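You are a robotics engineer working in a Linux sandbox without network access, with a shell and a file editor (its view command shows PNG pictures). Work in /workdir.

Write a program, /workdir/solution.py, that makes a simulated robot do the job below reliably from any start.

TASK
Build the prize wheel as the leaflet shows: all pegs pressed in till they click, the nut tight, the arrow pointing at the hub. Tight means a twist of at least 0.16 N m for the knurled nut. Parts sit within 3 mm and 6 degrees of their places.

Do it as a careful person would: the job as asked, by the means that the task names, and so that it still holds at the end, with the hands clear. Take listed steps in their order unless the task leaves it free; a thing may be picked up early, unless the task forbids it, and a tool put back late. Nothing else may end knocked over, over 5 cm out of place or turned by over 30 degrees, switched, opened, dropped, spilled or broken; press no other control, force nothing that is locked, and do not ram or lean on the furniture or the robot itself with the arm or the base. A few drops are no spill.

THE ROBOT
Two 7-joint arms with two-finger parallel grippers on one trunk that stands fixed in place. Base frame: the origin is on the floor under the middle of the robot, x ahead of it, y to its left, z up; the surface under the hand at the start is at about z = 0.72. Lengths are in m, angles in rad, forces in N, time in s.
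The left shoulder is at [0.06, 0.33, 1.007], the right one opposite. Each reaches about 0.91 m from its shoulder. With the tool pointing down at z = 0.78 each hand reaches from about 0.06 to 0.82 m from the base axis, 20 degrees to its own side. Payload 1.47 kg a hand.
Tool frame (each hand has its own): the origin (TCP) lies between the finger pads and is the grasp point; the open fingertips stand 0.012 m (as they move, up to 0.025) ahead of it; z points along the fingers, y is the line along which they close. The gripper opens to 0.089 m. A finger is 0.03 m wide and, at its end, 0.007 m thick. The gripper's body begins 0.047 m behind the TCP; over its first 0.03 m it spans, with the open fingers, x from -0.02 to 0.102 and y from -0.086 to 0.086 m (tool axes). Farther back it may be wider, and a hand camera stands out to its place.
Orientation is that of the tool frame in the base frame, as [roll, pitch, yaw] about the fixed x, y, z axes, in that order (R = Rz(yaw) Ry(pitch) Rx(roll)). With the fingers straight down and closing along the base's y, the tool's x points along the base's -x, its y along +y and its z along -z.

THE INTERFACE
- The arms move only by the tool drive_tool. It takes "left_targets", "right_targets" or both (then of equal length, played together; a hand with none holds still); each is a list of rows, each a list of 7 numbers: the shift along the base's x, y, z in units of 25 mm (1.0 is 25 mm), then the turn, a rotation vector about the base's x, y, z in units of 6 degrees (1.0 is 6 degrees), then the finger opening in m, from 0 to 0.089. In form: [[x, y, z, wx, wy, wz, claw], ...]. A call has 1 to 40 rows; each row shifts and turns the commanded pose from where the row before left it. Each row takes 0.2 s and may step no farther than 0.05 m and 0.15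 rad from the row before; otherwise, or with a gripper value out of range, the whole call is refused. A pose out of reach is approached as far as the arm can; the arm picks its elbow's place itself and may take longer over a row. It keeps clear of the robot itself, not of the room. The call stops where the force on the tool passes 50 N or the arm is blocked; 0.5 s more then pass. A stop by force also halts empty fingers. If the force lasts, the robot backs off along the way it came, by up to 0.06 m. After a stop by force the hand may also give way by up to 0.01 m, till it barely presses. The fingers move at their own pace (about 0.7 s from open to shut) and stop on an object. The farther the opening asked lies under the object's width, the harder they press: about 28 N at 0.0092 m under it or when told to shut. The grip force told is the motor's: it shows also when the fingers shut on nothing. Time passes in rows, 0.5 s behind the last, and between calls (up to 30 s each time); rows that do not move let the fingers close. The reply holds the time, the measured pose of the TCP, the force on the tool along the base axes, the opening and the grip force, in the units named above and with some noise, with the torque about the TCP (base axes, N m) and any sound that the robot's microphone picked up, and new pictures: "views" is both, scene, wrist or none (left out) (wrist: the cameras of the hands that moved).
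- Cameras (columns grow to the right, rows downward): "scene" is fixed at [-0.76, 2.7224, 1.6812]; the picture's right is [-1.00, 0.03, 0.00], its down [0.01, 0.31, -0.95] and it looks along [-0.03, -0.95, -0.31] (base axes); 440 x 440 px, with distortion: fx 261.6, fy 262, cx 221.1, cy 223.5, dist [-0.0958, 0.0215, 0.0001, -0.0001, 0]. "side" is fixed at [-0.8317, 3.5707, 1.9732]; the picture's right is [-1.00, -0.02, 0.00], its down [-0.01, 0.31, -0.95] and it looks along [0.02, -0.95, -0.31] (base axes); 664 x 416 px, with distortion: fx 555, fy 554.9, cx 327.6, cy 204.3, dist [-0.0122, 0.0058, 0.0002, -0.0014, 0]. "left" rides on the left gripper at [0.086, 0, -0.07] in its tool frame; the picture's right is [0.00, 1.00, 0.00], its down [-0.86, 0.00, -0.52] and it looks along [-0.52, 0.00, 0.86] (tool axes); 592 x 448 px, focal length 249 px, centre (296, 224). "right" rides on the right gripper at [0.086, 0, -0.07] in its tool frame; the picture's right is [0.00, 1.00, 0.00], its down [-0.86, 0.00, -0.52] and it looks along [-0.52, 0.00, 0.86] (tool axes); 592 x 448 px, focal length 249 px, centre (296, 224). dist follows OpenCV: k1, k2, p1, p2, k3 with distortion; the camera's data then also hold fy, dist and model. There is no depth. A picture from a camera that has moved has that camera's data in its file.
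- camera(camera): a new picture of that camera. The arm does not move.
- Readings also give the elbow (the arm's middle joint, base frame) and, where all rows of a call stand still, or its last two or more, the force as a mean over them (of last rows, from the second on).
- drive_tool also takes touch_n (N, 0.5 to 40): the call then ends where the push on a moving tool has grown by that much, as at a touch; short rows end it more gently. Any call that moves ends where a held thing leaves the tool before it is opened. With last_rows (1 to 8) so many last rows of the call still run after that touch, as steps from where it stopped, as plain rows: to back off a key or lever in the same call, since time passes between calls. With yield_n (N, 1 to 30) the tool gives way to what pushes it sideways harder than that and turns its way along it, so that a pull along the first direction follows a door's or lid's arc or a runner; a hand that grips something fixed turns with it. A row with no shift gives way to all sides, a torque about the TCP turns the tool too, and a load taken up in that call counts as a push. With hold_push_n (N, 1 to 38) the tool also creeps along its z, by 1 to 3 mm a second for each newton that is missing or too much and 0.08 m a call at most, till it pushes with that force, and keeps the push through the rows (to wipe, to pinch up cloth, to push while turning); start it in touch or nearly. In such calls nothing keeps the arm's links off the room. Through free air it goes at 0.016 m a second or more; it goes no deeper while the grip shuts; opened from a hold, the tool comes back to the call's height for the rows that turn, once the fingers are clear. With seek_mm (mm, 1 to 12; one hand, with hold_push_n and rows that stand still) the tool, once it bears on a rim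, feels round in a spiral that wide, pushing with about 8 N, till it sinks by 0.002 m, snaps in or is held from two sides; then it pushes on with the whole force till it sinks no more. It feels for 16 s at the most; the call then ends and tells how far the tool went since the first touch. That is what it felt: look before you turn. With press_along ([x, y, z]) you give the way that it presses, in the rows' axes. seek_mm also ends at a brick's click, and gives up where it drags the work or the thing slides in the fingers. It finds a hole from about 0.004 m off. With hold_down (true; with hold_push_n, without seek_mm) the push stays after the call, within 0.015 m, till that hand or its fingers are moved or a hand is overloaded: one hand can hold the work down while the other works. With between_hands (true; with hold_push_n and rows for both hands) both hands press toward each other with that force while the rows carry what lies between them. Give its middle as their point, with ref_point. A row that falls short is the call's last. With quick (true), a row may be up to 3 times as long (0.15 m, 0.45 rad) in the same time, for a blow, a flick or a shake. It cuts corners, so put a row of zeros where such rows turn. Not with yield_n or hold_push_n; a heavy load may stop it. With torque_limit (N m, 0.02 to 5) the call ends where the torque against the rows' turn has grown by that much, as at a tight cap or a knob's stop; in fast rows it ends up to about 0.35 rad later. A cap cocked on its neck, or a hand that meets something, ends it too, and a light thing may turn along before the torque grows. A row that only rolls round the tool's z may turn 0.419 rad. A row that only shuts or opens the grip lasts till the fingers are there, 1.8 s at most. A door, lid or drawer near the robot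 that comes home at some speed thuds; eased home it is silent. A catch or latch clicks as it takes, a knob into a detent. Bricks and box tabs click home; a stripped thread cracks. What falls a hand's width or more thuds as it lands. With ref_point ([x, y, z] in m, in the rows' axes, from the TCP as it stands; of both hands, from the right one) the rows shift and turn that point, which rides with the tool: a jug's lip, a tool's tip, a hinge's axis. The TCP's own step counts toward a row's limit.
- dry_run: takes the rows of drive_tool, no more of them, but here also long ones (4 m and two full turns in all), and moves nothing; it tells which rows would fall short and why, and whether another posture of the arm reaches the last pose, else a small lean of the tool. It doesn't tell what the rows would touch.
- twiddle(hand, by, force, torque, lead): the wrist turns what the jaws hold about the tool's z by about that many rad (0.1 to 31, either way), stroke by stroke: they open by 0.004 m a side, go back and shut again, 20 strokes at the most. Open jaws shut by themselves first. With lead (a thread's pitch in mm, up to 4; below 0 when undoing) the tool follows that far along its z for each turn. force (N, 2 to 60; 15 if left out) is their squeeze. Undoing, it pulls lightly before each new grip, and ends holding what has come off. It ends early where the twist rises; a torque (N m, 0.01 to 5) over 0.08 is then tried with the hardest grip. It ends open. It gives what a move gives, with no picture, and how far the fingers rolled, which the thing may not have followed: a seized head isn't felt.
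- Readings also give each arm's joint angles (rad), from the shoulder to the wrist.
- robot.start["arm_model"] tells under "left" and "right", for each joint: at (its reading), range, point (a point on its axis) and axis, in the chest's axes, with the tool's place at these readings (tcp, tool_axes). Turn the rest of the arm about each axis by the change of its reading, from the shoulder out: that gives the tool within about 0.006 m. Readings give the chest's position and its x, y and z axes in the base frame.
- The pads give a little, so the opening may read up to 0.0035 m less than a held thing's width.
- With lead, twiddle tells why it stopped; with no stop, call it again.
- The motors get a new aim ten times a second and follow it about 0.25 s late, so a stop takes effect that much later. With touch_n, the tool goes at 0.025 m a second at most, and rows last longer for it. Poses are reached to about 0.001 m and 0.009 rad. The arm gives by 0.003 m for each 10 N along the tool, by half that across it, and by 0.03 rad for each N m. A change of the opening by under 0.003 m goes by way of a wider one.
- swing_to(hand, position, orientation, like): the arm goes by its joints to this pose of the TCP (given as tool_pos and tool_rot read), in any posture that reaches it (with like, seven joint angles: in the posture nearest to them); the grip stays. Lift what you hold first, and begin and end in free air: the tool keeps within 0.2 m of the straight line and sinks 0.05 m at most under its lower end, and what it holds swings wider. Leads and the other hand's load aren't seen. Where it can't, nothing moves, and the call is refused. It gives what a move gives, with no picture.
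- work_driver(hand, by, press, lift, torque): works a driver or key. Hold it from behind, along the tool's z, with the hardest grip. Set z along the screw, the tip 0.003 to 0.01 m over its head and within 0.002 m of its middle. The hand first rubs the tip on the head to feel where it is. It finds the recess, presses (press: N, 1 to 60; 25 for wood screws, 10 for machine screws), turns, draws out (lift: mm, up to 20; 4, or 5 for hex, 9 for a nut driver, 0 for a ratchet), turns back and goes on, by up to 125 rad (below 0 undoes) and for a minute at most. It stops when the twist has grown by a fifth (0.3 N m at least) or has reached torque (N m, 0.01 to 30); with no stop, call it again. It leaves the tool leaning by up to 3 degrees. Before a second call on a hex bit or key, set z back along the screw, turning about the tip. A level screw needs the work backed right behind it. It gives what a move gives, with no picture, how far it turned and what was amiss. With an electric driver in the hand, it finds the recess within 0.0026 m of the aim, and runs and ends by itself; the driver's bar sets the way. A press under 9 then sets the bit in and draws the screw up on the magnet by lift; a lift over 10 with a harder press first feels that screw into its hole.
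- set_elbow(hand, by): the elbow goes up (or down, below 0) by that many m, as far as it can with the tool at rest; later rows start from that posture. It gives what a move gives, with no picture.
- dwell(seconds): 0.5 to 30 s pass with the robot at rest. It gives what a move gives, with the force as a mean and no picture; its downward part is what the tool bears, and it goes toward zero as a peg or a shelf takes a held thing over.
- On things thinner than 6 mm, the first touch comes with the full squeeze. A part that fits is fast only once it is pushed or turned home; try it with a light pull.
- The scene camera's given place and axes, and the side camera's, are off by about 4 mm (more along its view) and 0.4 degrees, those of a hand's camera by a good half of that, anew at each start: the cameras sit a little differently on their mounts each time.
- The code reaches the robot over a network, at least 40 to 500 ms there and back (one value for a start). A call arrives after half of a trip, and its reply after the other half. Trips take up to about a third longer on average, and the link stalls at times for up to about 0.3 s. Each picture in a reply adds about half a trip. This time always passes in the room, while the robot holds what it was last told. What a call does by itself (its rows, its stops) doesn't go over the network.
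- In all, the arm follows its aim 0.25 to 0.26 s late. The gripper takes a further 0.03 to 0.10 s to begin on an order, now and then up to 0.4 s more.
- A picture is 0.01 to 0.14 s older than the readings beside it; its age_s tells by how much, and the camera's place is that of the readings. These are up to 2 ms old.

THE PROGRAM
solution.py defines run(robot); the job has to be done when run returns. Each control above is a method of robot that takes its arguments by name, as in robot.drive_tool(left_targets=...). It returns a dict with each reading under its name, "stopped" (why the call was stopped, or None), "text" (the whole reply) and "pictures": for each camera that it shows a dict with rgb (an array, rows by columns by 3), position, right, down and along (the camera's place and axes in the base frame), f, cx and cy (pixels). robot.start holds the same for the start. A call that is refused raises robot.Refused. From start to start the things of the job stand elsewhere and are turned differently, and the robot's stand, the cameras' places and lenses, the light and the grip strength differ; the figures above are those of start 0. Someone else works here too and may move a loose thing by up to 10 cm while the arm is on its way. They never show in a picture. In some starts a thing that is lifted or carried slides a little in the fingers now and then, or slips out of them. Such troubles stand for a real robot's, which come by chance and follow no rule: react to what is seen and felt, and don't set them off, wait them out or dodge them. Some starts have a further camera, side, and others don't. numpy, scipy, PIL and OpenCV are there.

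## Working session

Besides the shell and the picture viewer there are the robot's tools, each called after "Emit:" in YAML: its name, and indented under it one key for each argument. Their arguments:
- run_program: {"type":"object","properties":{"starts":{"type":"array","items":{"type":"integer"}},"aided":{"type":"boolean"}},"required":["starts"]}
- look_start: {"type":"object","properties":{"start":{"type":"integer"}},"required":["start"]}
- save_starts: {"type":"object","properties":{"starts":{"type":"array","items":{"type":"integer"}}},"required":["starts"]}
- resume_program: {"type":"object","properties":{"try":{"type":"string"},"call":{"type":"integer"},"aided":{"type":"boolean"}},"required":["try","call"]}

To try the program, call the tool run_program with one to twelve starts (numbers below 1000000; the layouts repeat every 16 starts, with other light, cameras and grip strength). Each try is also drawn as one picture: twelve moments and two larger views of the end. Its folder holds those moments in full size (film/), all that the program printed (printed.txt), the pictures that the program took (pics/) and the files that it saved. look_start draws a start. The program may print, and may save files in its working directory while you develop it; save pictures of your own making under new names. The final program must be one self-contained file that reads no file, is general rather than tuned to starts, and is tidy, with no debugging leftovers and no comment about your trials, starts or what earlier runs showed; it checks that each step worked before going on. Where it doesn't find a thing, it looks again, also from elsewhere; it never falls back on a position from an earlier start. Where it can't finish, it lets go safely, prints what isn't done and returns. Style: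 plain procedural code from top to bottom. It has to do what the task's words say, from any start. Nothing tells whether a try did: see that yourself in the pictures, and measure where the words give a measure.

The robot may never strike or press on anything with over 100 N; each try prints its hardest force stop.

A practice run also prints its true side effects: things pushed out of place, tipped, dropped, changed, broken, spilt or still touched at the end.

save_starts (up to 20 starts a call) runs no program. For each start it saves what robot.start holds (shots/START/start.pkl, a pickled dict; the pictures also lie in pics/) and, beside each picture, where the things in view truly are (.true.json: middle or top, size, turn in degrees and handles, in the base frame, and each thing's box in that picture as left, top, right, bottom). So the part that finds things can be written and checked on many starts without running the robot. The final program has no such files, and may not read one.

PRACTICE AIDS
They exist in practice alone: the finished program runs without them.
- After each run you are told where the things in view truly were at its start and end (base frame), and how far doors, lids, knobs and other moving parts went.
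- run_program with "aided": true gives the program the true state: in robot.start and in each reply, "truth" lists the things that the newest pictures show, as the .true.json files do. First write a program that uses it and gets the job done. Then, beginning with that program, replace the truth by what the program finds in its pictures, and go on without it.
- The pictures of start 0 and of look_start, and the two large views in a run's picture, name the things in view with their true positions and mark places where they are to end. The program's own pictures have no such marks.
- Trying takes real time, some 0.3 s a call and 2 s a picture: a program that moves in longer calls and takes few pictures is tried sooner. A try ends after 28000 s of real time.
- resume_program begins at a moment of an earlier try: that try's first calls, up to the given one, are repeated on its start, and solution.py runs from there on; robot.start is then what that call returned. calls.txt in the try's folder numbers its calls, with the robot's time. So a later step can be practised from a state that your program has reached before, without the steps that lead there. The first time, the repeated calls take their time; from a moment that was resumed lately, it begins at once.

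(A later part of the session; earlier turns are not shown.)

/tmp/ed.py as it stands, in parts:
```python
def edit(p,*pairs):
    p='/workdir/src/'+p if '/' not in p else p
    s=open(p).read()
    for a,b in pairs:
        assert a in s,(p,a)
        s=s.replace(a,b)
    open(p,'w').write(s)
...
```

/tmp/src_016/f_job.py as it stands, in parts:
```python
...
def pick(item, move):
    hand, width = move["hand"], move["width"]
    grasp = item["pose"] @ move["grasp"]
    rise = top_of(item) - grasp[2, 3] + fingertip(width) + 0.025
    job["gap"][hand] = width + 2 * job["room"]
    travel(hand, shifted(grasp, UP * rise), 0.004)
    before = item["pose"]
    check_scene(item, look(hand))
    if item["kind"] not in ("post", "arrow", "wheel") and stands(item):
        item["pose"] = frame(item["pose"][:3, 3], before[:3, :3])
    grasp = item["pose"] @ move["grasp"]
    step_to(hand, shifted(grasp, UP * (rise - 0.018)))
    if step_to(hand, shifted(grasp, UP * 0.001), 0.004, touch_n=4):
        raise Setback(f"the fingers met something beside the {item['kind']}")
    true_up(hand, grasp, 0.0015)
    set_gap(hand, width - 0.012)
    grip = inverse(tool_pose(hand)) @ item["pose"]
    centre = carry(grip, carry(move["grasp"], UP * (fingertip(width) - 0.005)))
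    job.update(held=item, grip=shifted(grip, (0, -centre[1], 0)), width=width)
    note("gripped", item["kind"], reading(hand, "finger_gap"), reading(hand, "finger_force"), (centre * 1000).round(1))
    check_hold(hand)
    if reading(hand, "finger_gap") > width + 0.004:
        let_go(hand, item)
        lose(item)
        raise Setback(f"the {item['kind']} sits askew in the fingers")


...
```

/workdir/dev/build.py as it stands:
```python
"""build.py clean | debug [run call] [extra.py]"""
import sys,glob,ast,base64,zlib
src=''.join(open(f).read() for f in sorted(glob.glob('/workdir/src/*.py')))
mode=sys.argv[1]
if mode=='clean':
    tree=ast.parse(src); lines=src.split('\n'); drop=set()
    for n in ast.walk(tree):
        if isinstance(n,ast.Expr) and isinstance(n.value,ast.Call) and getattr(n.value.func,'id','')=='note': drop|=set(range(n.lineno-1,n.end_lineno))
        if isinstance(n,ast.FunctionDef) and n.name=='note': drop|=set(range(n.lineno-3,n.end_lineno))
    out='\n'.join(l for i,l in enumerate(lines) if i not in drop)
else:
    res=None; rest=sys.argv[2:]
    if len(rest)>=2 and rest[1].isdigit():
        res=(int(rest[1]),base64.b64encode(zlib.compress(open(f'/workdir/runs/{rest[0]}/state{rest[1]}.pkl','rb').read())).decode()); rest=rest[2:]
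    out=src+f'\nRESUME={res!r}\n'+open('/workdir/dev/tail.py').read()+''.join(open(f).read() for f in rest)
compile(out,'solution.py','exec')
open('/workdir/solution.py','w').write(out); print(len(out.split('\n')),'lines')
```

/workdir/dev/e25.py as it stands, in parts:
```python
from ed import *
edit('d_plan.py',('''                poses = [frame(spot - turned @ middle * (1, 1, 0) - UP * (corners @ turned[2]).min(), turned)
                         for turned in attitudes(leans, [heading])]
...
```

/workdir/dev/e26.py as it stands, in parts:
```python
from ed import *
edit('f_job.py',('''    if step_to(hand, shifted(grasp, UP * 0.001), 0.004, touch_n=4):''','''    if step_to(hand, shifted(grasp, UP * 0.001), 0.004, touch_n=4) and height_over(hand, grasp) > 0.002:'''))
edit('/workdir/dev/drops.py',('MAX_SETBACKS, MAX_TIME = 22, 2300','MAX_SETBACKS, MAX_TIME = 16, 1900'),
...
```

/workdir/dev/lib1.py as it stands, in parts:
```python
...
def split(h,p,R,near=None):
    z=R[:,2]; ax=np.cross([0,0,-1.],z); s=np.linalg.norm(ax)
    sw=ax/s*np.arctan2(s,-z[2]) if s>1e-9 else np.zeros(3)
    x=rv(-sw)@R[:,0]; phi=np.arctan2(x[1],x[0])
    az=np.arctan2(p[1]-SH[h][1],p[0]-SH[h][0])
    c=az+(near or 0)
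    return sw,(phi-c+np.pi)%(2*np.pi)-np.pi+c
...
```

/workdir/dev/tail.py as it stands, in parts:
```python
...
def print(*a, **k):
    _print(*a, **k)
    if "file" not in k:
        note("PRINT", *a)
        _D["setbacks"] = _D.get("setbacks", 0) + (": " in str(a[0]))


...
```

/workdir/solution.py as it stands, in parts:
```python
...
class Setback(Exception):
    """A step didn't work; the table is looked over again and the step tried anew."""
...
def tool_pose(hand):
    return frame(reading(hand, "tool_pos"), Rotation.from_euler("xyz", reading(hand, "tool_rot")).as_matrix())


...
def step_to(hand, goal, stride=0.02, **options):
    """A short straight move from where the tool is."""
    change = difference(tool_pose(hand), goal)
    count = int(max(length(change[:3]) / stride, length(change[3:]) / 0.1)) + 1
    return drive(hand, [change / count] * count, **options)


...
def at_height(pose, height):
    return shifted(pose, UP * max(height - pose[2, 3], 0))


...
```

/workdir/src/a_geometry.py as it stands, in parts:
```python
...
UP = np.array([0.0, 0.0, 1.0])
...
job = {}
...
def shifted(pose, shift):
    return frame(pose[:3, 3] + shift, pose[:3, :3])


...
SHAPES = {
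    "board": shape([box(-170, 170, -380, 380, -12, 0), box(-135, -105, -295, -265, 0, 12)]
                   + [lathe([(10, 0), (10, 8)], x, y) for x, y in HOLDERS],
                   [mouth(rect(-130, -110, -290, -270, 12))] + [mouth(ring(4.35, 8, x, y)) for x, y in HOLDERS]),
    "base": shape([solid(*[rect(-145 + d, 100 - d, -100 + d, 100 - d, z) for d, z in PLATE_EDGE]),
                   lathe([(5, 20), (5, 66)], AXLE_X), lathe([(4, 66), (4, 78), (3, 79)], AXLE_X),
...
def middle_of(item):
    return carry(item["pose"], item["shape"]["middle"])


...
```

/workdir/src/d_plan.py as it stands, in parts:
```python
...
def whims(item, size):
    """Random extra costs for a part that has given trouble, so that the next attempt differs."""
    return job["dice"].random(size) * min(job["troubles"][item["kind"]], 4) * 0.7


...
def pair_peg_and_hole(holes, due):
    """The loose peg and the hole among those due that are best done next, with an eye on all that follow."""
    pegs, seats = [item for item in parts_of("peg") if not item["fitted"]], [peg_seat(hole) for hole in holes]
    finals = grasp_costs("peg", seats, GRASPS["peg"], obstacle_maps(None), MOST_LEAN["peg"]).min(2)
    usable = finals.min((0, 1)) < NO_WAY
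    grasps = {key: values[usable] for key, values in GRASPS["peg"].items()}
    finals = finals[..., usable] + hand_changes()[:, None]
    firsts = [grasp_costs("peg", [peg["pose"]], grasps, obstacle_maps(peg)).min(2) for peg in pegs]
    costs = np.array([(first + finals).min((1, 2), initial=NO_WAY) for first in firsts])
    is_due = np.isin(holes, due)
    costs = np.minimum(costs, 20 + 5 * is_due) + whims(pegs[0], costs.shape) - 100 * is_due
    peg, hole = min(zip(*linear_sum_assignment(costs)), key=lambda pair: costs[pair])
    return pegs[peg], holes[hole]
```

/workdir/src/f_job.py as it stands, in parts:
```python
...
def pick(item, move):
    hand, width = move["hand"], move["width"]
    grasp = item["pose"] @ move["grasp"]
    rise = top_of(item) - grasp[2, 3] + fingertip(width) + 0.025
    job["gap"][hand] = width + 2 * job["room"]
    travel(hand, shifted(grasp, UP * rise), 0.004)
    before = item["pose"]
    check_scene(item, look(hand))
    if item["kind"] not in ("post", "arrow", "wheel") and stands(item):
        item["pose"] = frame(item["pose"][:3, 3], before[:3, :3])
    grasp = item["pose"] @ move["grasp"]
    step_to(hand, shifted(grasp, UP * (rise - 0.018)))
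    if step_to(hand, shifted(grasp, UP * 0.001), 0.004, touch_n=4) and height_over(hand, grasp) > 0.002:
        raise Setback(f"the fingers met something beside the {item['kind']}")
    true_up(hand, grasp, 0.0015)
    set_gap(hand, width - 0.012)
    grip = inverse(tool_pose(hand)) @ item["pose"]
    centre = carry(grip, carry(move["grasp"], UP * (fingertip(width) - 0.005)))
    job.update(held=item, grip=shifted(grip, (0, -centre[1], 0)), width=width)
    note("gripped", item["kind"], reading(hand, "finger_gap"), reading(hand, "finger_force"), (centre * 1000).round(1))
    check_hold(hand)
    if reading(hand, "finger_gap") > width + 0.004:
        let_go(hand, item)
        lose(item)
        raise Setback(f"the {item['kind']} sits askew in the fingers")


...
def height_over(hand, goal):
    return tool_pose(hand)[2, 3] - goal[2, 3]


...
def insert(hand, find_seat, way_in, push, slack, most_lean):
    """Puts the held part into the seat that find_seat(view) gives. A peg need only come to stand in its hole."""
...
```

```bash
cd /workdir && cat > dev/plunges.py <<'E'
import glob,re,sys
import numpy as np
rows=[]
for f in sorted(glob.glob('/workdir/runs/0[012][0-9]_*/log.txt')):
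    n=int(f.split('/')[-2][:3])
    if n<10: continue
    kind=None; att=0; last=None; prev=None; shift=None
    for l in open(f):
        if l.startswith('====='): kind=l.split()[1]; att=0
        m=re.match(r'  #\d+ [\d.]+ drive (\w) \d+ +(\{.*?\} )?\[([^\]]*)\]',l)
        if m: prev=last; last=(m[1],np.array(m[3].split(),float))
        m=re.match(r'seat \[.*?\] \[(.*?)\]',l)
        if m: shift=np.array(m[1].split(),float)
        m=re.match(r'plunge depth ([-\d.]+) \[(.*?)\]',l)
        if m and kind=='peg':
            d=np.array(m[2].split(),float); sh=np.array([0.06,0.33 if last[0]=='l' else -0.33])
            o=last[1][:2]-sh; r=np.linalg.norm(o); o/=r; t=np.array([-o[1],o[0]])*(1 if last[0]=='l' else -1)
            rows.append((n,att,last[0]=='l',float(m[1]),-d@o,-d@t,r,shift[:2]@o,shift[:2]@t)); att+=1
R=np.array(rows); print(len(R))
for att in range(5):
    for h in (0,1):
        s=R[(R[:,1]==att)&(R[:,2]==h)]
        if len(s):
            f=s[:,3]<3
            print(att,'rl'[h],len(s),'fail',f.sum(),'stray ok',s[~f,4:6].mean(0).round(2),s[~f,4:6].std(0).round(2),'stray fail',s[f,4:6].mean(0).round(2) if f.any() else '',s[f,4:6].std(0).round(2) if f.any() else '', 'shift ok',s[~f,7:9].mean(0).round(2),'fail',s[f,7:9].mean(0).round(2) if f.any() else '')
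s=R[R[:,3]<3]
print(np.round(s[:,[0,1,2,3,4,5,6]],2).tolist()[:80])
for lo,hi in ((.3,.45),(.45,.5),(.5,.55),(.55,.6),(.6,.7)):
    s=R[(R[:,6]>lo)&(R[:,6]<=hi)&(R[:,1]==0)]; print(lo,len(s),(s[:,3]<3).sum())
E
dev/py plunges.py
```

```text
517
0 r 174 fail 50 stray ok [ 0.43 -0.07] [0.47 0.52] stray fail [ 1.17 -0.18] [0.47 0.54] shift ok [-0.05 -0.02] fail [-0.08 -0.04]
0 l 164 fail 35 stray ok [ 0.42 -0.11] [0.51 0.52] stray fail [ 1.29 -0.03] [0.53 0.6 ] shift ok [-0.04 -0.04] fail [-0.02 -0.01]
1 r 50 fail 19 stray ok [ 0.38 -0.05] [0.57 0.54] stray fail [ 1.23 -0.27] [0.61 0.63] shift ok [ 0.   -0.05] fail [-0.09  0.03]
1 l 36 fail 14 stray ok [ 0.64 -0.1 ] [0.6  0.72] stray fail [ 1.24 -0.2 ] [0.72 0.47] shift ok [0.02 0.01] fail [-0.04 -0.1 ]
2 r 19 fail 11 stray ok [ 0.34 -0.29] [0.44 0.66] stray fail [ 1.32 -0.52] [0.55 0.55] shift ok [-0.08  0.02] fail [-0.08  0.11]
2 l 14 fail 9 stray ok [0.27 0.13] [0.39 0.34] stray fail [ 1.41 -0.25] [0.75 0.56] shift ok [0.29 0.01] fail [ 0.12 -0.13]
3 r 10 fail 8 stray ok [ 0.31 -0.35] [0.52 0.13] stray fail [ 1.2  -0.24] [0.74 0.4 ] shift ok [0.03 0.  ] fail [-0.07  0.1 ]
3 l 9 fail 5 stray ok [ 0.71 -0.64] [0.32 0.24] stray fail [ 1.29 -0.3 ] [0.34 0.34] shift ok [ 0.14 -0.18] fail [0.03 0.03]
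4 r 8 fail 6 stray ok [ 0.53 -0.11] [0.37 0.31] stray fail [1.38 0.23] [0.49 0.44] shift ok [ 0.02 -0.08] fail [-0.08  0.07]
4 l 5 fail 2 stray ok [0.72 0.23] [0.08 0.22] stray fail [ 1.38 -0.09] [0.87 0.09] shift ok [0.12 0.04] fail [0.27 0.04]
[[13.0, 0.0, 0.0, 1.7, 1.8, 0.35, 0.67], [13.0, 0.0, 1.0, 1.4, 1.22, 0.18, 0.63], [13.0, 1.0, 1.0, 1.4, 0.72, -0.47, 0.62], [13.0, 0.0, 0.0, 2.0, 1.62, 0.12, 0.65], [13.0, 1.0, 0.0, 2.0, 1.63, -0.17, 0.66], [13.0, 2.0, 0.0, 2.3, 0.64, -0.05, 0.66], [13.0, 3.0, 0.0, 2.4, 0.78, 0.09, 0.66], [13.0, 0.0, 0.0, 1.2, 0.69, -0.17, 0.71], [13.0, 0.0, 0.0, 1.9, 1.28, 1.12, 0.64], [13.0, 0.0, 0.0, 1.6, 1.12, -0.02, 0.62], [13.0, 0.0, 0.0, 2.1, 1.04, -0.23, 0.66], [13.0, 0.0, 0.0, 1.5, 1.06, -0.03, 0.59], [14.0, 0.0, 0.0, 2.1, 1.28, -0.09, 0.61], [14.0, 0.0, 0.0, 0.9, 1.36, -0.42, 0.66], [14.0, 1.0, 0.0, 1.1, 1.25, -0.26, 0.67], [14.0, 0.0, 0.0, 1.5, 1.01, -0.39, 0.71], [14.0, 0.0, 1.0, 2.0, 0.85, -0.02, 0.6], [14.0, 1.0, 1.0, 1.5, 1.69, -0.57, 0.6], [14.0, 2.0, 1.0, 1.4, 0.83, -0.56, 0.6], [14.0, 0.0, 0.0, 1.8, 1.56, -0.84, 0.61], [14.0, 1.0, 0.0, 1.9, 1.42, -0.27, 0.62], [14.0, 2.0, 0.0, 2.0, 1.92, -1.18, 0.62], [14.0, 0.0, 0.0, 2.0, 1.26, -0.23, 0.58], [14.0, 1.0, 0.0, 1.6, 1.22, -0.93, 0.58], [14.0, 0.0, 0.0, 1.9, 1.04, -0.23, 0.66], [14.0, 1.0, 0.0, 0.9, 0.61, -0.69, 0.66], [14.0, 0.0, 1.0, 1.7, 1.9, -0.2, 0.61], [14.0, 1.0, 1.0, 1.7, 1.93, 0.22, 0.62], [14.0, 2.0, 1.0, 1.7, 1.74, -0.47, 0.62], [14.0, 0.0, 0.0, 1.4, 1.35, 0.55, 0.64], [14.0, 1.0, 0.0, 0.9, 1.97, 0.39, 0.65], [14.0, 0.0, 1.0, 0.9, 1.8, -0.07, 0.61], [14.0, 0.0, 1.0, 2.1, 0.6, -0.37, 0.51], [14.0, 0.0, 1.0, 1.3, 2.44, -0.49, 0.53], [14.0, 0.0, 0.0, 1.9, 1.26, -0.47, 0.62], [14.0, 0.0, 1.0, 1.7, 1.2, -0.44, 0.59], [14.0, 0.0, 1.0, 2.5, 0.86, -0.89, 0.5], [14.0, 0.0, 1.0, 2.4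, 1.47, -0.23, 0.56], [14.0, 0.0, 0.0, 1.6, 1.27, 0.03, 0.64], [14.0, 0.0, 0.0, 1.0, 2.04, -1.01, 0.62], [14.0, 1.0, 0.0, 0.8, 0.9, 0.43, 0.62], [14.0, 2.0, 0.0, 0.8, 2.58, -0.97, 0.62], [14.0, 3.0, 0.0, 0.9, 2.27, -0.57, 0.62], [14.0, 5.0, 0.0, 1.6, 1.88, 0.23, 0.61], [14.0, 0.0, 0.0, 2.7, 0.51, -0.52, 0.65], [14.0, 1.0, 0.0, 1.0, 0.68, -0.43, 0.65], [14.0, 2.0, 0.0, 0.8, 0.99, -0.15, 0.66], [14.0, 3.0, 0.0, 0.7, 1.54, -0.53, 0.66], [14.0, 4.0, 0.0, 1.3, 1.28, 0.38, 0.66], [14.0, 0.0, 0.0, 1.7, 0.61, -0.18, 0.67], [14.0, 0.0, 0.0, 2.2, 1.13, 0.64, 0.53], [14.0, 0.0, 0.0, 1.9, 0.78, -0.01, 0.63], [14.0, 0.0, 0.0, 2.6, 1.68, -0.24, 0.7], [14.0, 1.0, 0.0, 0.0, 1.76, -1.18, 0.7], [14.0, 2.0, 0.0, 0.1, 0.7, -0.1, 0.69], [14.0, 3.0, 0.0, -0.1, 1.78, -0.54, 0.69], [14.0, 4.0, 0.0, 2.4, 0.96, 0.72, 0.7], [14.0, 5.0, 0.0, 2.9, 0.66, -0.38, 0.69], [14.0, 6.0, 0.0, -0.4, 2.3, -0.4, 0.7], [14.0, 7.0, 0.0, 0.3, 1.52, -0.36, 0.69], [14.0, 8.0, 0.0, 0.2, 1.86, 0.02, 0.69], [14.0, 0.0, 0.0, 0.2, 1.06, -0.08, 0.69], [14.0, 1.0, 0.0, 2.3, 1.0, -0.0, 0.69], [14.0, 2.0, 0.0, 2.8, 1.5, -0.5, 0.69], [14.0, 3.0, 0.0, 0.3, 2.02, 0.13, 0.69], [14.0, 4.0, 0.0, 2.6, 1.08, 0.06, 0.69], [14.0, 5.0, 0.0, 2.5, 0.54, -0.22, 0.69], [14.0, 6.0, 0.0, 2.6, 0.12, 0.34, 0.69], [14.0, 7.0, 0.0, 0.7, 1.04, 0.28, 0.69], [14.0, 8.0, 0.0, 1.1, 0.9, -0.2, 0.68], [14.0, 0.0, 0.0, 2.6, 0.7, 0.4, 0.69], [14.0, 1.0, 0.0, 0.3, 2.14, -0.01, 0.69], [14.0, 2.0, 0.0, 0.6, 1.54, -0.22, 0.69], [14.0, 3.0, 0.0, 2.1, 0.28, 0.46, 0.69], [14.0, 4.0, 0.0, 2.9, 2.2, 0.41, 0.68], [14.0, 5.0, 0.0, 0.6, 2.4, -0.19, 0.69], [14.0, 6.0, 0.0, 2.2, 0.76, 0.32, 0.68], [14.0, 7.0, 0.0, -0.2, 2.16, -0.36, 0.68], [14.0, 8.0, 0.0, -0.1, 1.98, 0.87, 0.68], [15.0, 0.0, 0.0, 2.0, 1.9, -0.27, 0.63]]
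0.3 0 0
0.45 17 5
0.5 55 11
0.55 82 16
0.6 179 51
```

```bash
cd /workdir && cat > dev/plunges.py <<'E'
import glob,re,sys
import numpy as np
rows=[]
for f in sorted(glob.glob('/workdir/runs/0[012][0-9]_*/log.txt')):
    n=int(f.split('/')[-2][:3])
    if n<int(sys.argv[1]): continue
    kind=None; att=0; last=None; prev=None; shift=None; miss=None; plan=''
    for l in open(f):
        if l.startswith('====='): kind=l.split()[1]; att=0
        if l.startswith('plan'): plan=l
        m=re.match(r'  #\d+ [\d.]+ drive (\w) \d+ +(\{.*?\} )?\[([^\]]*)\] \[([^\]]*)\]',l)
        if m: prev=last; last=(m[1],np.array(m[3].split(),float),np.array(m[4].split(),float))
        m=re.match(r'miss \[(.*?)\]',l)
        if m: miss=np.array(m[1].split(),float)
        m=re.match(r'plunge depth ([-\d.]+) \[(.*?)\]',l)
        if m and kind=='peg' and 'to seat' in plan:
            d=np.array(m[2].split(),float); sh=np.array([0.06,0.33 if last[0]=='l' else -0.33])
            o=last[1][:2]-sh; r=np.linalg.norm(o); o/=r; t=np.array([-o[1],o[0]])*(1 if last[0]=='l' else -1)
            side=np.array([np.cos(2.4*att),np.sin(2.4*att)])*0.6*(att>1)
            off=side-miss[:2]
            yaw=np.radians(last[2][2]); tx=np.array([np.cos(yaw),np.sin(yaw)])
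            pitch=float(plan.split()[-1])
            rows.append((n,att,last[0]=='l',float(m[1]),off@o,off@t,r,off@tx,pitch,o@tx)); att+=1
R=np.array(rows); print(len(R))
ok=R[:,3]>=3
for name,c in (('out',4),('tan',5),('toolx',7)):
    print(name,[(lo,int(s.sum()),round(ok[s].mean(),2)) for lo,hi in ((-1.2,-.4),(-.4,-.2),(-.2,0),(0,.2),(.2,.4),(.4,1.2)) for s in [(R[:,c]>lo)&(R[:,c]<=hi)] if s.any()])
first=R[:,1]==0
for name,c in (('out',4),('tan',5),('toolx',7)):
    print('first',name,[(lo,int(s.sum()),round(ok[s].mean(),2)) for lo,hi in ((-1.2,-.2),(-.2,0),(0,.2),(.2,1.2)) for s in [(R[:,c]>lo)&(R[:,c]<=hi)&first] if s.any()])
print('pitch',[(p,int(s.sum()),round(ok[s].mean(),2)) for p in sorted(set(R[:,8])) for s in [(R[:,8]==p)&first] if s.any()])
print('facing',[(lo,int(s.sum()),round(ok[s].mean(),2)) for lo,hi in ((-1.1,-.5),(-.5,0),(0,.5),(.5,1.1)) for s in [(R[:,9]>lo)&(R[:,9]<=hi)&first] if s.any()])
print('run',[(p,int(s.sum()),round(ok[s].mean(),2)) for p in sorted(set(R[:,0])) for s in [(R[:,0]==p)&first] if s.any()])
print('att',[(p,int(s.sum()),round(ok[s].mean(),2)) for p in range(9) for s in [(R[:,1]==p)] if s.any()])
E
dev/py plunges.py 15
```

```text
330
out [(-1.2, 20, np.float64(0.75)), (-0.4, 60, np.float64(0.72)), (-0.2, 88, np.float64(0.68)), (0, 78, np.float64(0.74)), (0.2, 62, np.float64(0.76)), (0.4, 22, np.float64(0.45))]
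tan [(-1.2, 22, np.float64(0.41)), (-0.4, 67, np.float64(0.78)), (-0.2, 78, np.float64(0.76)), (0, 90, np.float64(0.7)), (0.2, 53, np.float64(0.72)), (0.4, 20, np.float64(0.6))]
toolx [(-1.2, 26, np.float64(0.62)), (-0.4, 66, np.float64(0.7)), (-0.2, 90, np.float64(0.76)), (0, 79, np.float64(0.77)), (0.2, 46, np.float64(0.63)), (0.4, 23, np.float64(0.57))]
first out [(-1.2, 55, np.float64(0.78)), (-0.2, 69, np.float64(0.72)), (0, 55, np.float64(0.84)), (0.2, 57, np.float64(0.81))]
first tan [(-1.2, 58, np.float64(0.81)), (-0.2, 58, np.float64(0.78)), (0, 70, np.float64(0.74)), (0.2, 50, np.float64(0.82))]
first toolx [(-1.2, 61, np.float64(0.74)), (-0.2, 68, np.float64(0.82)), (0, 57, np.float64(0.81)), (0.2, 50, np.float64(0.76))]
pitch [(np.float64(0.0), 203, np.float64(0.8)), (np.float64(4.0), 30, np.float64(0.7)), (np.float64(8.0), 3, np.float64(0.33))]
facing [(-0.5, 14, np.float64(0.86)), (0, 57, np.float64(0.72)), (0.5, 165, np.float64(0.8))]
run [(np.float64(15.0), 97, np.float64(0.77)), (np.float64(17.0), 74, np.float64(0.82)), (np.float64(20.0), 65, np.float64(0.75))]
att [(0, 236, np.float64(0.78)), (1, 52, np.float64(0.65)), (2, 18, np.float64(0.44)), (3, 9, np.float64(0.33)), (4, 6, np.float64(0.5)), (5, 3, np.float64(0.0)), (6, 2, np.float64(0.0)), (7, 2, np.float64(0.0)), (8, 2, np.float64(0.0))]
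```

```bash
cd /workdir && grep -h -B4 "fingers met something" runs/01[5-9]_*/log.txt runs/020_*/log.txt | grep -v "^--" | grep -v "truth" | cut -c1-260 | grep -v "^hover\|camera" | head -70
```

```text
  #497 717.6 drive r 1  [ 0.6955 -0.3171  0.7758] [179.9  -0.9 -27.7] F [1.0, 0.4, 0.4] g 0.0333 0.1 
  #498 719.7 drive r 6 {'touch_n': 4} [ 0.6951 -0.3171  0.7564] [179.5  -1.  -27.1] F [0.2, 0.5, 1.1] g 0.0333 0.1 {'stopped': "stopped in row 6 (right hand): the force on the tool changed by as much as was asked; the commanded pose now lies on the row's line,
PRINT Setback: the fingers met something beside the arrow
  #509 738.9 drive r 1  [ 0.6953 -0.3201  0.775 ] [179.2  -1.1 -27.4] F [-0.1, -0.4, -0.2] g 0.0343 0.1 
  #510 740.9 drive r 5 {'touch_n': 4} [ 0.6954 -0.3168  0.7569] [179.3  -1.1 -26.9] F [-0.2, -1.3, 1.0] g 0.0343 0.1 {'stopped': "stopped in row 5 (right hand): the force on the tool changed by as much as was asked; the commanded pose now lies on the row's lin
PRINT Setback: the fingers met something beside the arrow
  #147 269.2 drive r 1  [0.4736 0.1906 0.7773] [179.9   0.4 -16.3] F [-0.4, -0.1, -0.2] g 0.0411 0.2 
  #148 271.1 drive r 5 {'touch_n': 4} [0.4749 0.1911 0.7658] [-179.7   -0.1  -16.7] F [0.3, 0.3, 0.9] g 0.0411 0.0 {'stopped': "stopped in row 5 (right hand): the force on the tool changed by as much as was asked; the commanded pose now lies on the row's line,
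PRINT Setback: the fingers met something beside the nut
  #162 296.7 drive r 1  [0.4732 0.1925 0.777 ] [179.9   0.  -46.7] F [0.3, 0.3, 1.1] g 0.0409 0.1 
  #163 298.8 drive r 5 {'touch_n': 4} [0.4763 0.1923 0.7659] [-179.9    0.   -46.7] F [-0.2, 1.4, 0.8] g 0.0409 0.2 {'stopped': "stopped in row 5 (right hand): the force on the tool changed by as much as was asked; the commanded pose now lies on the row's line
PRINT Setback: the fingers met something beside the nut
  #176 323.5 drive r 1  [0.4754 0.1927 0.7781] [-179.9   -0.3  118.2] F [0.0, 0.9, 0.0] g 0.0413 0.0 
  #177 325.5 drive r 5 {'touch_n': 4} [0.4749 0.1917 0.7659] [179.8   0.1 118.7] F [0.2, 0.2, 0.6] g 0.0413 0.0 {'stopped': "stopped in row 5 (right hand): the force on the tool changed by as much as was asked; the commanded pose now lies on the row's line, as
PRINT Setback: the fingers met something beside the nut
  #191 351.2 drive r 1  [0.4745 0.1936 0.7777] [-180.     0.   103.6] F [-0.8, -0.3, 0.3] g 0.0414 0.1 
  #192 353.2 drive r 5 {'touch_n': 4} [0.4753 0.1913 0.7657] [179.7  -0.1 103.6] F [-0.9, 0.6, 0.1] g 0.0414 0.1 {'stopped': "stopped in row 5 (right hand): the force on the tool changed by as much as was asked; the commanded pose now lies on the row's line, a
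PRINT Setback: the fingers met something beside the nut
  #206 379.2 drive r 1  [0.4735 0.1906 0.7791] [179.6  -0.1 -16.9] F [0.4, 0.7, -0.8] g 0.0413 0.0 
  #207 381.1 drive r 5 {'touch_n': 4} [0.4755 0.1928 0.7659] [-179.9   -0.1  -16.8] F [-0.3, -0.5, 1.7] g 0.0413 0.1 {'stopped': "stopped in row 5 (right hand): the force on the tool changed by as much as was asked; the commanded pose now lies on the row's lin
PRINT Setback: the fingers met something beside the nut
  #221 406.7 drive r 1  [0.4753 0.1915 0.7763] [-179.7    0.2  -61.7] F [-0.3, -0.6, 0.0] g 0.0409 0.0 
  #222 408.6 drive r 5 {'touch_n': 4} [0.4742 0.1914 0.7658] [-179.8    0.   -62.3] F [-0.4, -0.8, 1.4] g 0.0409 0.0 {'stopped': "stopped in row 5 (right hand): the force on the tool changed by as much as was asked; the commanded pose now lies on the row's lin
PRINT Setback: the fingers met something beside the nut
  #772 1408.5 drive l 1  [0.5999 0.2222 0.775 ] [-179.9    1.5   90.3] F [0.6, -0.2, 1.1] g 0.0243 0.0 
  #773 1410.1 drive l 4 {'touch_n': 4} [0.5993 0.2232 0.7646] [179.8   0.9  90.3] F [0.6, 0.1, 0.9] g 0.0243 0.0 {'stopped': "stopped in row 4 (left hand): the force on the tool changed by as much as was asked; the commanded pose now lies on the row's line, as
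PRINT Setback: the fingers met something beside the peg
  #1003 1733.8 drive r 1  [ 0.6941 -0.3198  0.7774] [179.8  -1.9 -27.4] F [0.6, 0.3, 0.0] g 0.0336 0.1 
  #1004 1735.9 drive r 6 {'touch_n': 4} [ 0.6976 -0.317   0.7568] [179.9  -1.8 -27.4] F [0.2, -0.4, 0.0] g 0.0336 0.1 {'stopped': "stopped in row 6 (right hand): the force on the tool changed by as much as was asked; the commanded pose now lies on the row's li
PRINT Setback: the fingers met something beside the arrow
  #442 648.4 drive r 1  [ 0.4449 -0.0201  0.776 ] [-179.9   40.6  134.7] F [0.1, 0.7, -0.2] g 0.0247 0.0 
  #443 650.1 drive r 4 {'touch_n': 4} [ 0.4449 -0.0211  0.7679] [180.   40.6 134.7] F [-0.4, 0.8, 0.9] g 0.0247 0.1 {'stopped': "stopped in row 4 (right hand): the force on the tool changed by as much as was asked; the commanded pose now lies on the row's line
PRINT Setback: the fingers met something beside the peg
  #456 671.8 drive r 1  [ 0.4467 -0.0236  0.7782] [179.8 -60.3 -45.4] F [-0.2, -0.1, 0.6] g 0.0249 0.0 
  #457 673.8 drive r 5 {'touch_n': 4} [ 0.4463 -0.0225  0.7642] [-179.5  -60.6  -46. ] F [0.6, 1.2, 0.1] g 0.0249 0.1 {'stopped': "stopped in row 5 (right hand): the force on the tool changed by as much as was asked; the commanded pose now lies on the row's li
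PRINT Setback: the fingers met something beside the peg
  #468 694.2 drive r 1  [ 0.4437 -0.0204  0.7767] [179.9 -55.9 -43.7] F [-0.5, 0.8, 0.6] g 0.0248 0.0 
  #469 695.9 drive r 4 {'touch_n': 4} [ 0.4446 -0.0222  0.7654] [179.9 -55.9 -43.7] F [-0.2, 0.6, 0.6] g 0.0243 0.1 {'stopped': "stopped in row 4 (right hand): the force on the tool changed by as much as was asked; the commanded pose now lies on the row's line
PRINT Setback: the fingers met something beside the peg
```

```bash
cd /workdir && cat > /tmp/e.py <<'E'
import sys; sys.path.insert(0,'/workdir/dev')
from ed import *
edit('d_plan.py',
('''    """The loose peg and the hole among those due that are best done next, with an eye on all that follow."""
''','''    """The loose peg and the hole among those due that are best done next, with an eye on all that follow.

    A peg that lies on the base or on the wheel comes first, since the work there may roll it off.
    """
'''),
('''    is_due = np.isin(holes, due)
    costs = np.minimum(costs, 20 + 5 * is_due) + whims(pegs[0], costs.shape) - 100 * is_due
''','''    is_due = np.isin(holes, due)
    perched = np.array([[middle_of(peg)[2] > job["board"]["pose"][2, 3] + 0.023] for peg in pegs])
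    costs = np.minimum(costs, 20 + 5 * is_due) + whims(pegs[0], costs.shape) - (100 + 50 * perched) * is_due
'''))
edit('f_job.py',
('''    if step_to(hand, shifted(grasp, UP * 0.001), 0.004, touch_n=4) and height_over(hand, grasp) > 0.002:
        raise Setback(f"the fingers met something beside the {item['kind']}")
''','''    if step_to(hand, shifted(grasp, UP * 0.001), 0.004, touch_n=4):
        if height_over(hand, grasp) > 0.0035:
            raise Setback(f"the fingers met something beside the {item['kind']}")
        grasp = at_height(grasp, tool_pose(hand)[2, 3])
'''))
E
python /tmp/e.py && python dev/build.py clean && python dev/lint.py; cat dev/lint.py | head -30; grep -n "middle\b" src/a_geometry.py | head; dev/py -c "1" 2>/dev/null; python - <<'E'
import sys; sys.path.insert(0,'/workdir')
import solution as s
print(s.SHAPES['peg']['middle'])
E
```

```text
1944 lines
undefined set()
unused set()
import ast,builtins,sys
src=open('/workdir/solution.py').read(); t=ast.parse(src)
defined=set(dir(builtins))
for n in ast.walk(t):
    if isinstance(n,(ast.FunctionDef,ast.ClassDef)): defined.add(n.name)
    if isinstance(n,ast.Name) and isinstance(n.ctx,ast.Store): defined.add(n.id)
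    if isinstance(n,ast.arg): defined.add(n.arg)
    if isinstance(n,ast.alias): defined.add(n.asname or n.name)
    if isinstance(n,ast.ExceptHandler): defined.add(n.name)
used={n.id for n in ast.walk(t) if isinstance(n,ast.Name) and isinstance(n.ctx,ast.Load)}
print('undefined',used-defined)
top={n.name for n in t.body if isinstance(n,(ast.FunctionDef,ast.ClassDef))}|{x.id for n in t.body if isinstance(n,ast.Assign) for tg in n.targets for x in ast.walk(tg) if isinstance(x,ast.Name) and isinstance(x.ctx,ast.Store)}
print('unused',top-used-{'run'})
for f in t.body:
    if isinstance(f,ast.FunctionDef):
        st={x.id for x in ast.walk(f) if isinstance(x,ast.Name) and isinstance(x.ctx,ast.Store)}|{a.arg for a in f.args.args}; ld={x.id for x in ast.walk(f) if isinstance(x,ast.Name) and isinstance(x.ctx,ast.Load)}
        if st-ld-{'_'}: print(f.name,'unused locals',st-ld-{'_'})
        if st&top: print(f.name,'shadows',st&top)
89:    middle = (corners.min(0) + corners.max(0)) / 2
90:    return dict(corners=corners, planes=np.unique(planes.round(7), axis=0), edges=edges, middle=middle,
91:                radius=length(corners - middle).max())
119:    middle = (corners.min(0) + corners.max(0)) / 2
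121:                sharp=rows[:, 12] > 0, corners=corners, middle=middle, radius=length(corners - middle).max())
172:SHAPES["base"].update(middle=np.array([AXLE_X / 1000, 0, 0.04]), radius=0.185)
180:    return carry(item["pose"], item["shape"]["middle"])
[0.     0.     0.0186]
```

```bash
cd /workdir && grep -h "^stock" runs/015_*/log.txt | python3 -c "
import sys,re,ast
for l in sys.stdin:
    i=l.index('] [')+2 if '] [' in l else None
    try: L=ast.literal_eval(l[i:].strip())
    except Exception as e: continue
    z=[(round(p[2],3),t) for k,p,t in L if k=='peg']
    print(sorted(set(z)))
" | sort | uniq -c | sort -rn | head -30
```

```text
      8 [(0.751, 0)]
      6 [(0.739, 0), (0.751, 0)]
      2 [(0.751, 0), (0.752, 0)]
      1 [(0.74, 91)]
      1 [(0.739, 93)]
      1 [(0.739, 89)]
      1 [(0.739, 88), (0.751, 0)]
      1 [(0.739, 0), (0.739, 92), (0.751, 0)]
      1 [(0.732, 57), (0.739, 0), (0.751, 0)]
      1 [(0.727, 93), (0.739, 0), (0.751, 0)]
```

```bash
cd /workdir && python dev/build.py debug dev/drops.py
```

```text
2129 lines
```

Emit:
run_program:
  starts: [113,133]
  aided: true

```text
start 113: the program ran to its end; ended at 951 s after 702 calls; force stops 0; side effects: none; picture: runs/021_start113/film.png
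truly, at the start (base frame, m): brass bush middle [0.756, 0.228, 0.738], turned 21.0 degrees; numbered wheel middle [0.55, 0.275, 0.748], turned -90.0 degrees; pointer post middle [0.49, -0.24, 0.769], turned -90.0 degrees; arrow pointer middle [0.671, -0.226, 0.739], turned 124.0 degrees; wheel peg middle [0.442, -0.09, 0.75], turned -76.0 degrees; wheel peg middle [0.53, -0.115, 0.75], turned -90.0 degrees; wheel peg middle [0.603, -0.094, 0.75], turned 70.0 degrees; wheel peg middle [0.685, -0.106, 0.75], turned 39.0 degrees; wheel peg middle [0.479, -0.144, 0.75], turned -90.0 degrees; wheel peg middle [0.581, -0.197, 0.75], turned 75.0 degrees; wheel peg middle [0.606, -0.159, 0.75], turned 144.0 degrees; wheel peg middle [0.64, -0.17, 0.75], turned -90.0 degrees; knurled nut middle [0.534, -0.255, 0.739], turned -147.0 degrees; prize wheel base middle [0.588, 0.04, 0.771], turned -90.0 degrees; brown job board middle [0.61, 0.04, 0.732], turned -90.0 degrees
truly, at the end (base frame, m): numbered wheel middle [0.565, 0.039, 0.78], turned -90.0 degrees; pointer post middle [0.687, 0.039, 0.789], turned 180.0 degrees; arrow pointer middle [0.66, 0.04, 0.82], turned -90.0 degrees; wheel peg middle [0.619, 0.093, 0.784], turned -65.0 degrees; wheel peg middle [0.565, 0.115, 0.784], turned -62.0 degrees; wheel peg middle [0.619, -0.015, 0.784], turned 68.0 degrees; wheel peg middle [0.511, -0.014, 0.784], turned -101.0 degrees; wheel peg middle [0.49, 0.04, 0.784], turned -28.0 degrees; wheel peg middle [0.641, 0.039, 0.784], turned 79.0 degrees; wheel peg middle [0.512, 0.093, 0.783], turned 61.0 degrees; wheel peg middle [0.565, -0.037, 0.784], turned -82.0 degrees; knurled nut middle [0.565, 0.039, 0.805], turned -169.0 degrees; brown mailer left front ear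 middle [0.556, 0.596, 0.521], turned to -0.0 degrees (shut 90.0, open 0.0); brown mailer front wall middle [0.555, 0.475, 0.521], turned to 0.0 degrees (shut 90.0, open 0.0)
truly, parts that move: brown mailer front wall turns from 90 (shut) to 0 (open) degrees: 0 at the start, 0 to 0 on the way, 0 at the end; brown mailer left front ear turns from 90 (shut) to 0 (open) degrees: -0 at the start, -0 to -0 on the way, -0 at the end
bush fitted
Setback: the fingers are empty
wheel fitted
Setback: the fingers are empty
nut fitted
peg fitted
Setback: the fingers are empty
peg fitted
peg fitted
Setback: the fingers are empty
peg fitted
peg fitted
peg fitted
peg fitted
peg fitted
Setback: the fingers are empty
post fitted
Setback: the arrow isn't where it was
Setback: the fingers are empty
arrow fitted
The prize wheel is built.

start 133: the program ran to its end; ended at 2021 s after 774 calls; force stops 0; side effects: none; picture: runs/021_start133/film.png
truly, at the start (base frame, m): brass bush middle [0.694, 0.275, 0.738], turned 93.0 degrees; numbered wheel middle [0.498, 0.404, 0.748], turned -167.0 degrees; pointer post middle [0.49, -0.14, 0.769], turned -90.0 degrees; arrow pointer middle [0.656, -0.215, 0.739], turned 33.0 degrees; wheel peg middle [0.415, 0.038, 0.738], turned -165.0 degrees; wheel peg middle [0.548, -0.028, 0.75], turned 87.0 degrees; wheel peg middle [0.585, -0.015, 0.75], turned -90.0 degrees; wheel peg middle [0.688, -0.038, 0.75], turned 38.0 degrees; wheel peg middle [0.421, -0.081, 0.726], turned -88.0 degrees; wheel peg middle [0.549, -0.09, 0.75], turned -126.0 degrees; wheel peg middle [0.598, -0.082, 0.75], turned -68.0 degrees; wheel peg middle [0.628, -0.1, 0.75], turned -75.0 degrees; knurled nut middle [0.57, -0.14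, 0.739], turned -90.0 degrees; prize wheel base middle [0.588, 0.14, 0.771], turned -90.0 degrees; brown job board middle [0.61, 0.14, 0.732], turned -90.0 degrees
truly, at the end (base frame, m): brass bush middle [0.565, 0.137, 0.758], turned 83.0 degrees; numbered wheel middle [0.565, 0.138, 0.78], turned -95.0 degrees; pointer post middle [0.49, -0.14, 0.769], turned -90.0 degrees; arrow pointer middle [0.656, -0.215, 0.739], turned 33.0 degrees; wheel peg middle [0.144, 0.067, 0.052], turned -144.0 degrees; wheel peg middle [0.623, 0.186, 0.784], turned 85.0 degrees; wheel peg middle [0.585, -0.015, 0.75], turned -91.0 degrees; wheel peg middle [0.558, 0.062, 0.784], turned 46.0 degrees; wheel peg middle [0.421, -0.081, 0.726], turned -88.0 degrees; wheel peg middle [0.548, -0.03, 0.738], turned 11.0 degrees; wheel peg middle [0.64, 0.131, 0.784], turned -74.0 degrees; wheel peg middle [0.628, -0.1, 0.75], turned -75.0 degrees; knurled nut middle [0.565, 0.138, 0.805], turned 139.0 degrees; mouth organ middle [0.56, -0.43, 0.541], turned -84.0 degrees
Setback: the fingers are empty
bush fitted
Setback: the fingers are empty
wheel fitted
Setback: the fingers are empty
nut fitted
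peg fitted
peg fitted
Setback: the fingers are empty
peg fitted
Setback: the fingers are empty
Setback: the peg isn't where it was
Setback: the peg isn't where it was
Setback: the peg isn't where it was
debug stop
```

```bash
cd /workdir && grep -n "FORCED\|PRINT\|^plan\|^stock\|^pinch" runs/021_start133/log.txt | cut -c1-330 | sed -n 8,60p
```

```text
128:plan wheel left cost 0.33 to seat 0 lean 4 pitch 4
136:FORCED DROP wheel 12 17
139:PRINT Setback: the fingers are empty
159:stock [] [('post', [0.4899, -0.1404, 0.769], 0), ('arrow', [0.6568, -0.2147, 0.739], 0), ('nut', [0.5701, -0.1403, 0.739], 0), ('peg', [0.5478, -0.0286, 0.7506], 0), ('peg', [0.5486, -0.0906, 0.7506], 0), ('peg', [0.6882, -0.0387, 0.7506], 0), ('peg', [0.4147, 0.0379, 0.7386], 0), ('peg', [0.5979, -0.0827, 0.7506], 0), ('peg
161:plan wheel left cost 0.33 to seat 0 lean 8 pitch 0
202:PRINT wheel fitted
204:plan nut left cost 0.64 to seat 0 lean 0 pitch 0
212:FORCED DROP nut 9 13
215:PRINT Setback: the fingers are empty
229:stock [] [('post', [0.4899, -0.1404, 0.769], 0), ('arrow', [0.6568, -0.2147, 0.739], 0), ('peg', [0.5478, -0.0287, 0.7506], 0), ('peg', [0.5488, -0.0908, 0.7506], 0), ('peg', [0.6881, -0.0388, 0.7506], 0), ('peg', [0.4145, 0.0377, 0.7386], 0), ('peg', [0.5978, -0.0827, 0.7506], 0), ('peg', [0.6277, -0.1008, 0.7506], 0), ('pe
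231:pinch nut left 2.56 0.029 0.006 lean 3
257:stock [] [('post', [0.4899, -0.1404, 0.769], 0), ('arrow', [0.6568, -0.2147, 0.739], 0), ('peg', [0.5478, -0.0287, 0.7506], 0), ('peg', [0.5488, -0.0908, 0.7506], 0), ('peg', [0.6881, -0.0388, 0.7506], 0), ('peg', [0.4143, 0.0371, 0.7386], 0), ('peg', [0.5978, -0.0827, 0.7506], 0), ('peg', [0.6277, -0.1008, 0.7506], 0), ('pe
259:pinch nut left 1.35 0.029 0.006 lean 3
285:stock [] [('post', [0.4899, -0.1404, 0.769], 0), ('arrow', [0.6568, -0.2147, 0.739], 0), ('peg', [0.5478, -0.0287, 0.7506], 0), ('peg', [0.5488, -0.0908, 0.7506], 0), ('peg', [0.6881, -0.0388, 0.7506], 0), ('peg', [0.4149, 0.0381, 0.7386], 0), ('peg', [0.5978, -0.0827, 0.7506], 0), ('peg', [0.6277, -0.1008, 0.7506], 0), ('pe
287:plan nut left cost 15.07 to [0.614 0.33  0.748] 100 lean 61 pitch 120
309:plan nut left cost 6.58 to [0.614 0.26  0.744] 45 lean 0 pitch 90
332:plan nut left cost 0.65 to seat 0 lean 0 pitch 0
417:PRINT nut fitted
419:plan peg left cost 0.16 to seat 0 lean 0 pitch 0
482:PRINT peg fitted
484:plan peg left cost 0.16 to seat 0 lean 0 pitch 0
522:PRINT peg fitted
524:plan peg left cost 0.35 to seat 0 lean 4 pitch 4
533:FORCED DROP peg 4 13
536:PRINT Setback: the fingers are empty
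934:stock ['peg'] [('post', [0.4895, -0.14, 0.769], 0), ('arrow', [0.6565, -0.2142, 0.739], 0), ('peg', [0.5485, -0.0899, 0.7506], 0), ('peg', [0.6883, -0.0374, 0.7506], 0), ('peg', [0.6278, -0.0998, 0.7506], 0), ('peg', [0.5844, -0.0149, 0.7516], 0), ('peg', [0.4206, -0.0805, 0.7262], 89)]
936:plan peg right cost 0.5 to seat 0 lean 0 pitch 0
987:PRINT peg fitted
989:plan peg right cost 0.17 to seat 0 lean 0 pitch 0
999:FORCED DROP peg 6 14
1002:PRINT Setback: the fingers are empty
1405:stock [] [('post', [0.4896, -0.14, 0.769], 0), ('arrow', [0.6566, -0.2145, 0.739], 0), ('peg', [0.6281, -0.0996, 0.7506], 0), ('peg', [0.5846, -0.0144, 0.7516], 0), ('peg', [0.4205, -0.0804, 0.726], 91), ('peg', [0.548, -0.0286, 0.7375], 90), ('peg', [0.5575, 0.1243, 0.8145], 26)]
1407:plan peg left cost 2.78 to seat 0 lean 14 pitch 12
1412:PRINT Setback: the peg isn't where it was
1774:stock [] [('post', [0.4895, -0.1403, 0.769], 0), ('arrow', [0.6563, -0.2144, 0.739], 0), ('peg', [0.6276, -0.1001, 0.7506], 0), ('peg', [0.5844, -0.0154, 0.7516], 0), ('peg', [0.42, -0.081, 0.7268], 91), ('peg', [0.5474, -0.03, 0.7394], 90), ('peg', [0.5568, 0.1361, 0.8203], 30)]
1776:plan peg left cost 1.24 to seat 0 lean 26 pitch 4
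1781:PRINT Setback: the peg isn't where it was
2154:stock [] [('post', [0.4896, -0.1401, 0.769], 0), ('arrow', [0.6564, -0.2143, 0.739], 0), ('peg', [0.6279, -0.0999, 0.7506], 0), ('peg', [0.5848, -0.015, 0.7516], 0), ('peg', [0.4203, -0.0804, 0.7259], 90), ('peg', [0.5478, -0.0296, 0.7388], 90), ('peg', [0.5566, 0.1344, 0.819], 29)]
2156:plan peg left cost 1.99 to seat 0 lean 21 pitch 8
2161:PRINT Setback: the peg isn't where it was
2537:stock [] [('post', [0.4896, -0.1401, 0.769], 0), ('arrow', [0.6564, -0.2145, 0.739], 0), ('peg', [0.6278, -0.0999, 0.7506], 0), ('peg', [0.5846, -0.0151, 0.7516], 0), ('peg', [0.4205, -0.0809, 0.7265], 90), ('peg', [0.5476, -0.0296, 0.7392], 90), ('peg', [0.5574, 0.123, 0.8137], 26)]
2538:PRINT debug stop
```

```bash
cd /workdir && sed -n 524,546p runs/021_start133/log.txt | cut -c1-330; grep -n "FORCED\|PRINT\|^plan" runs/020_start133/log.txt | cut -c1-200 | sed -n 14,40p
```

```text
plan peg left cost 0.35 to seat 0 lean 4 pitch 4
  #281 450.6 drive l 8 {'quick': True} [0.4165 0.0388 0.8072] [179.9   4.1 -14.6] F [-0.7, 0.4, 0.3] g 0.0246 0.1 
  #282 camera l pic 51
hover peg 0.77 [ 0.27 -0.42  0.  ]
  #283 451.9 drive l 1  [0.4177 0.037  0.789 ] [179.9   4.1 -14.3] F [-0.2, 0.1, -0.5] g 0.0246 0.0 
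  #284 454.1 drive l 8 {'touch_n': 4} [0.4162 0.0365 0.7614] [-179.7    3.9  -14.1] F [0.0, -0.9, -0.4] g 0.0246 0.2 
  #285 455.0 drive l 1  [0.417  0.0373 0.7599] [179.9   4.1 -14.7] F [0.5, 0.3, -0.1] g 0.0246 0.0 
  #286 456.2 drive l 1  [0.4171 0.0374 0.7599] [179.9   4.1 -14.7] F [-0.1, 0.5, 0.2] g 0.0131 27.9 
gripped peg 0.0131 27.9 [-0.1  0.2 19.9]
FORCED DROP peg 4 13
  #287 458.8 drive l 7  [0.4893 0.0495 0.8575] [179.9   3.8 -17. ] F [0.3, -0.4, 0.2] g 0.0248 0.0 {'heard': 'thud'}
  #288 459.8 drive l 1  [0.4892 0.0493 0.8577] [179.9   3.8 -17. ] F [0.7, -0.1, -0.1] g 0.0002 22.9 {'heard': 'thud, thud'}
PRINT Setback: the fingers are empty
  #289 462.4 drive l 9 {'quick': True} [0.4798 0.1278 0.94  ] [179.8   5.2  96.7] F [0.3, -0.1, -0.7] g 0.0887 0.0 
  #290 camera l pic 52
      truth: peg [0.144 0.067 0.052] T90 y-144.0 err[ 276.1 -148.4  674.5]
  #291 464.9 drive l 8 {'quick': True} [0.5116 0.0537 0.9374] [-180.  -20.   12.] F [0.0, -0.2, 0.2] g 0.0887 0.0 
  #292 camera l pic 53
      truth: peg [0.144 0.067 0.052] T90 y-144.0 err[ 276.1 -148.4  674.5]
  #293 467.4 drive l 8 {'quick': True} [0.4942 0.0269 0.936 ] [-179.6  -19.9  -78.2] F [-0.2, -0.8, 0.5] g 0.0887 0.1 
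  #294 camera l pic 54
      truth: peg [0.144 0.067 0.052] T90 y-144.0 err[ 276.1 -148.4  674.5]
  #295 470.1 drive l 8 {'quick': True} [0.4157 0.0269 0.9389] [ 179.9    5.  -163.1] F [0.9, 0.7, -0.1] g 0.0887 0.0 
352:PRINT peg fitted
354:plan peg left cost 0.16 to seat 0 lean 0 pitch 0
394:PRINT peg fitted
396:plan peg left cost 0.16 to seat 0 lean 0 pitch 0
437:PRINT peg fitted
439:plan peg left cost 0.16 to seat 0 lean 0 pitch 0
447:FORCED DROP peg 4 12
450:PRINT Setback: the fingers are empty
470:plan peg left cost 0.22 to seat 0 lean 0 pitch 0
512:PRINT peg fitted
514:plan peg left cost 0.35 to seat 0 lean 4 pitch 4
553:PRINT peg fitted
555:plan peg left cost 0.39 to seat 0 lean 4 pitch 4
564:FORCED DROP peg 10 15
567:PRINT Setback: the fingers are empty
587:plan peg right cost 0.5 to seat 0 lean 0 pitch 0
651:PRINT peg fitted
653:plan peg left cost 8.89 to [ 0.475 -0.015  0.732] 0 lean 45 pitch 45
689:plan peg left cost 0.16 to seat 0 lean 0 pitch 0
725:PRINT peg fitted
727:plan peg left cost 11.95 to [0.624 0.251 0.738] 90 lean 0 pitch 90
732:PRINT Setback: the peg isn't where it was
1119:plan peg left cost 5.84 to seat 0 lean 60 pitch 16
1124:PRINT Setback: the peg isn't where it was
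1499:plan peg left cost 6.23 to seat 0 lean 60 pitch 16
1504:PRINT Setback: the peg isn't where it was
1873:plan peg left cost 1.45 to seat 0 lean 39 pitch 0
```

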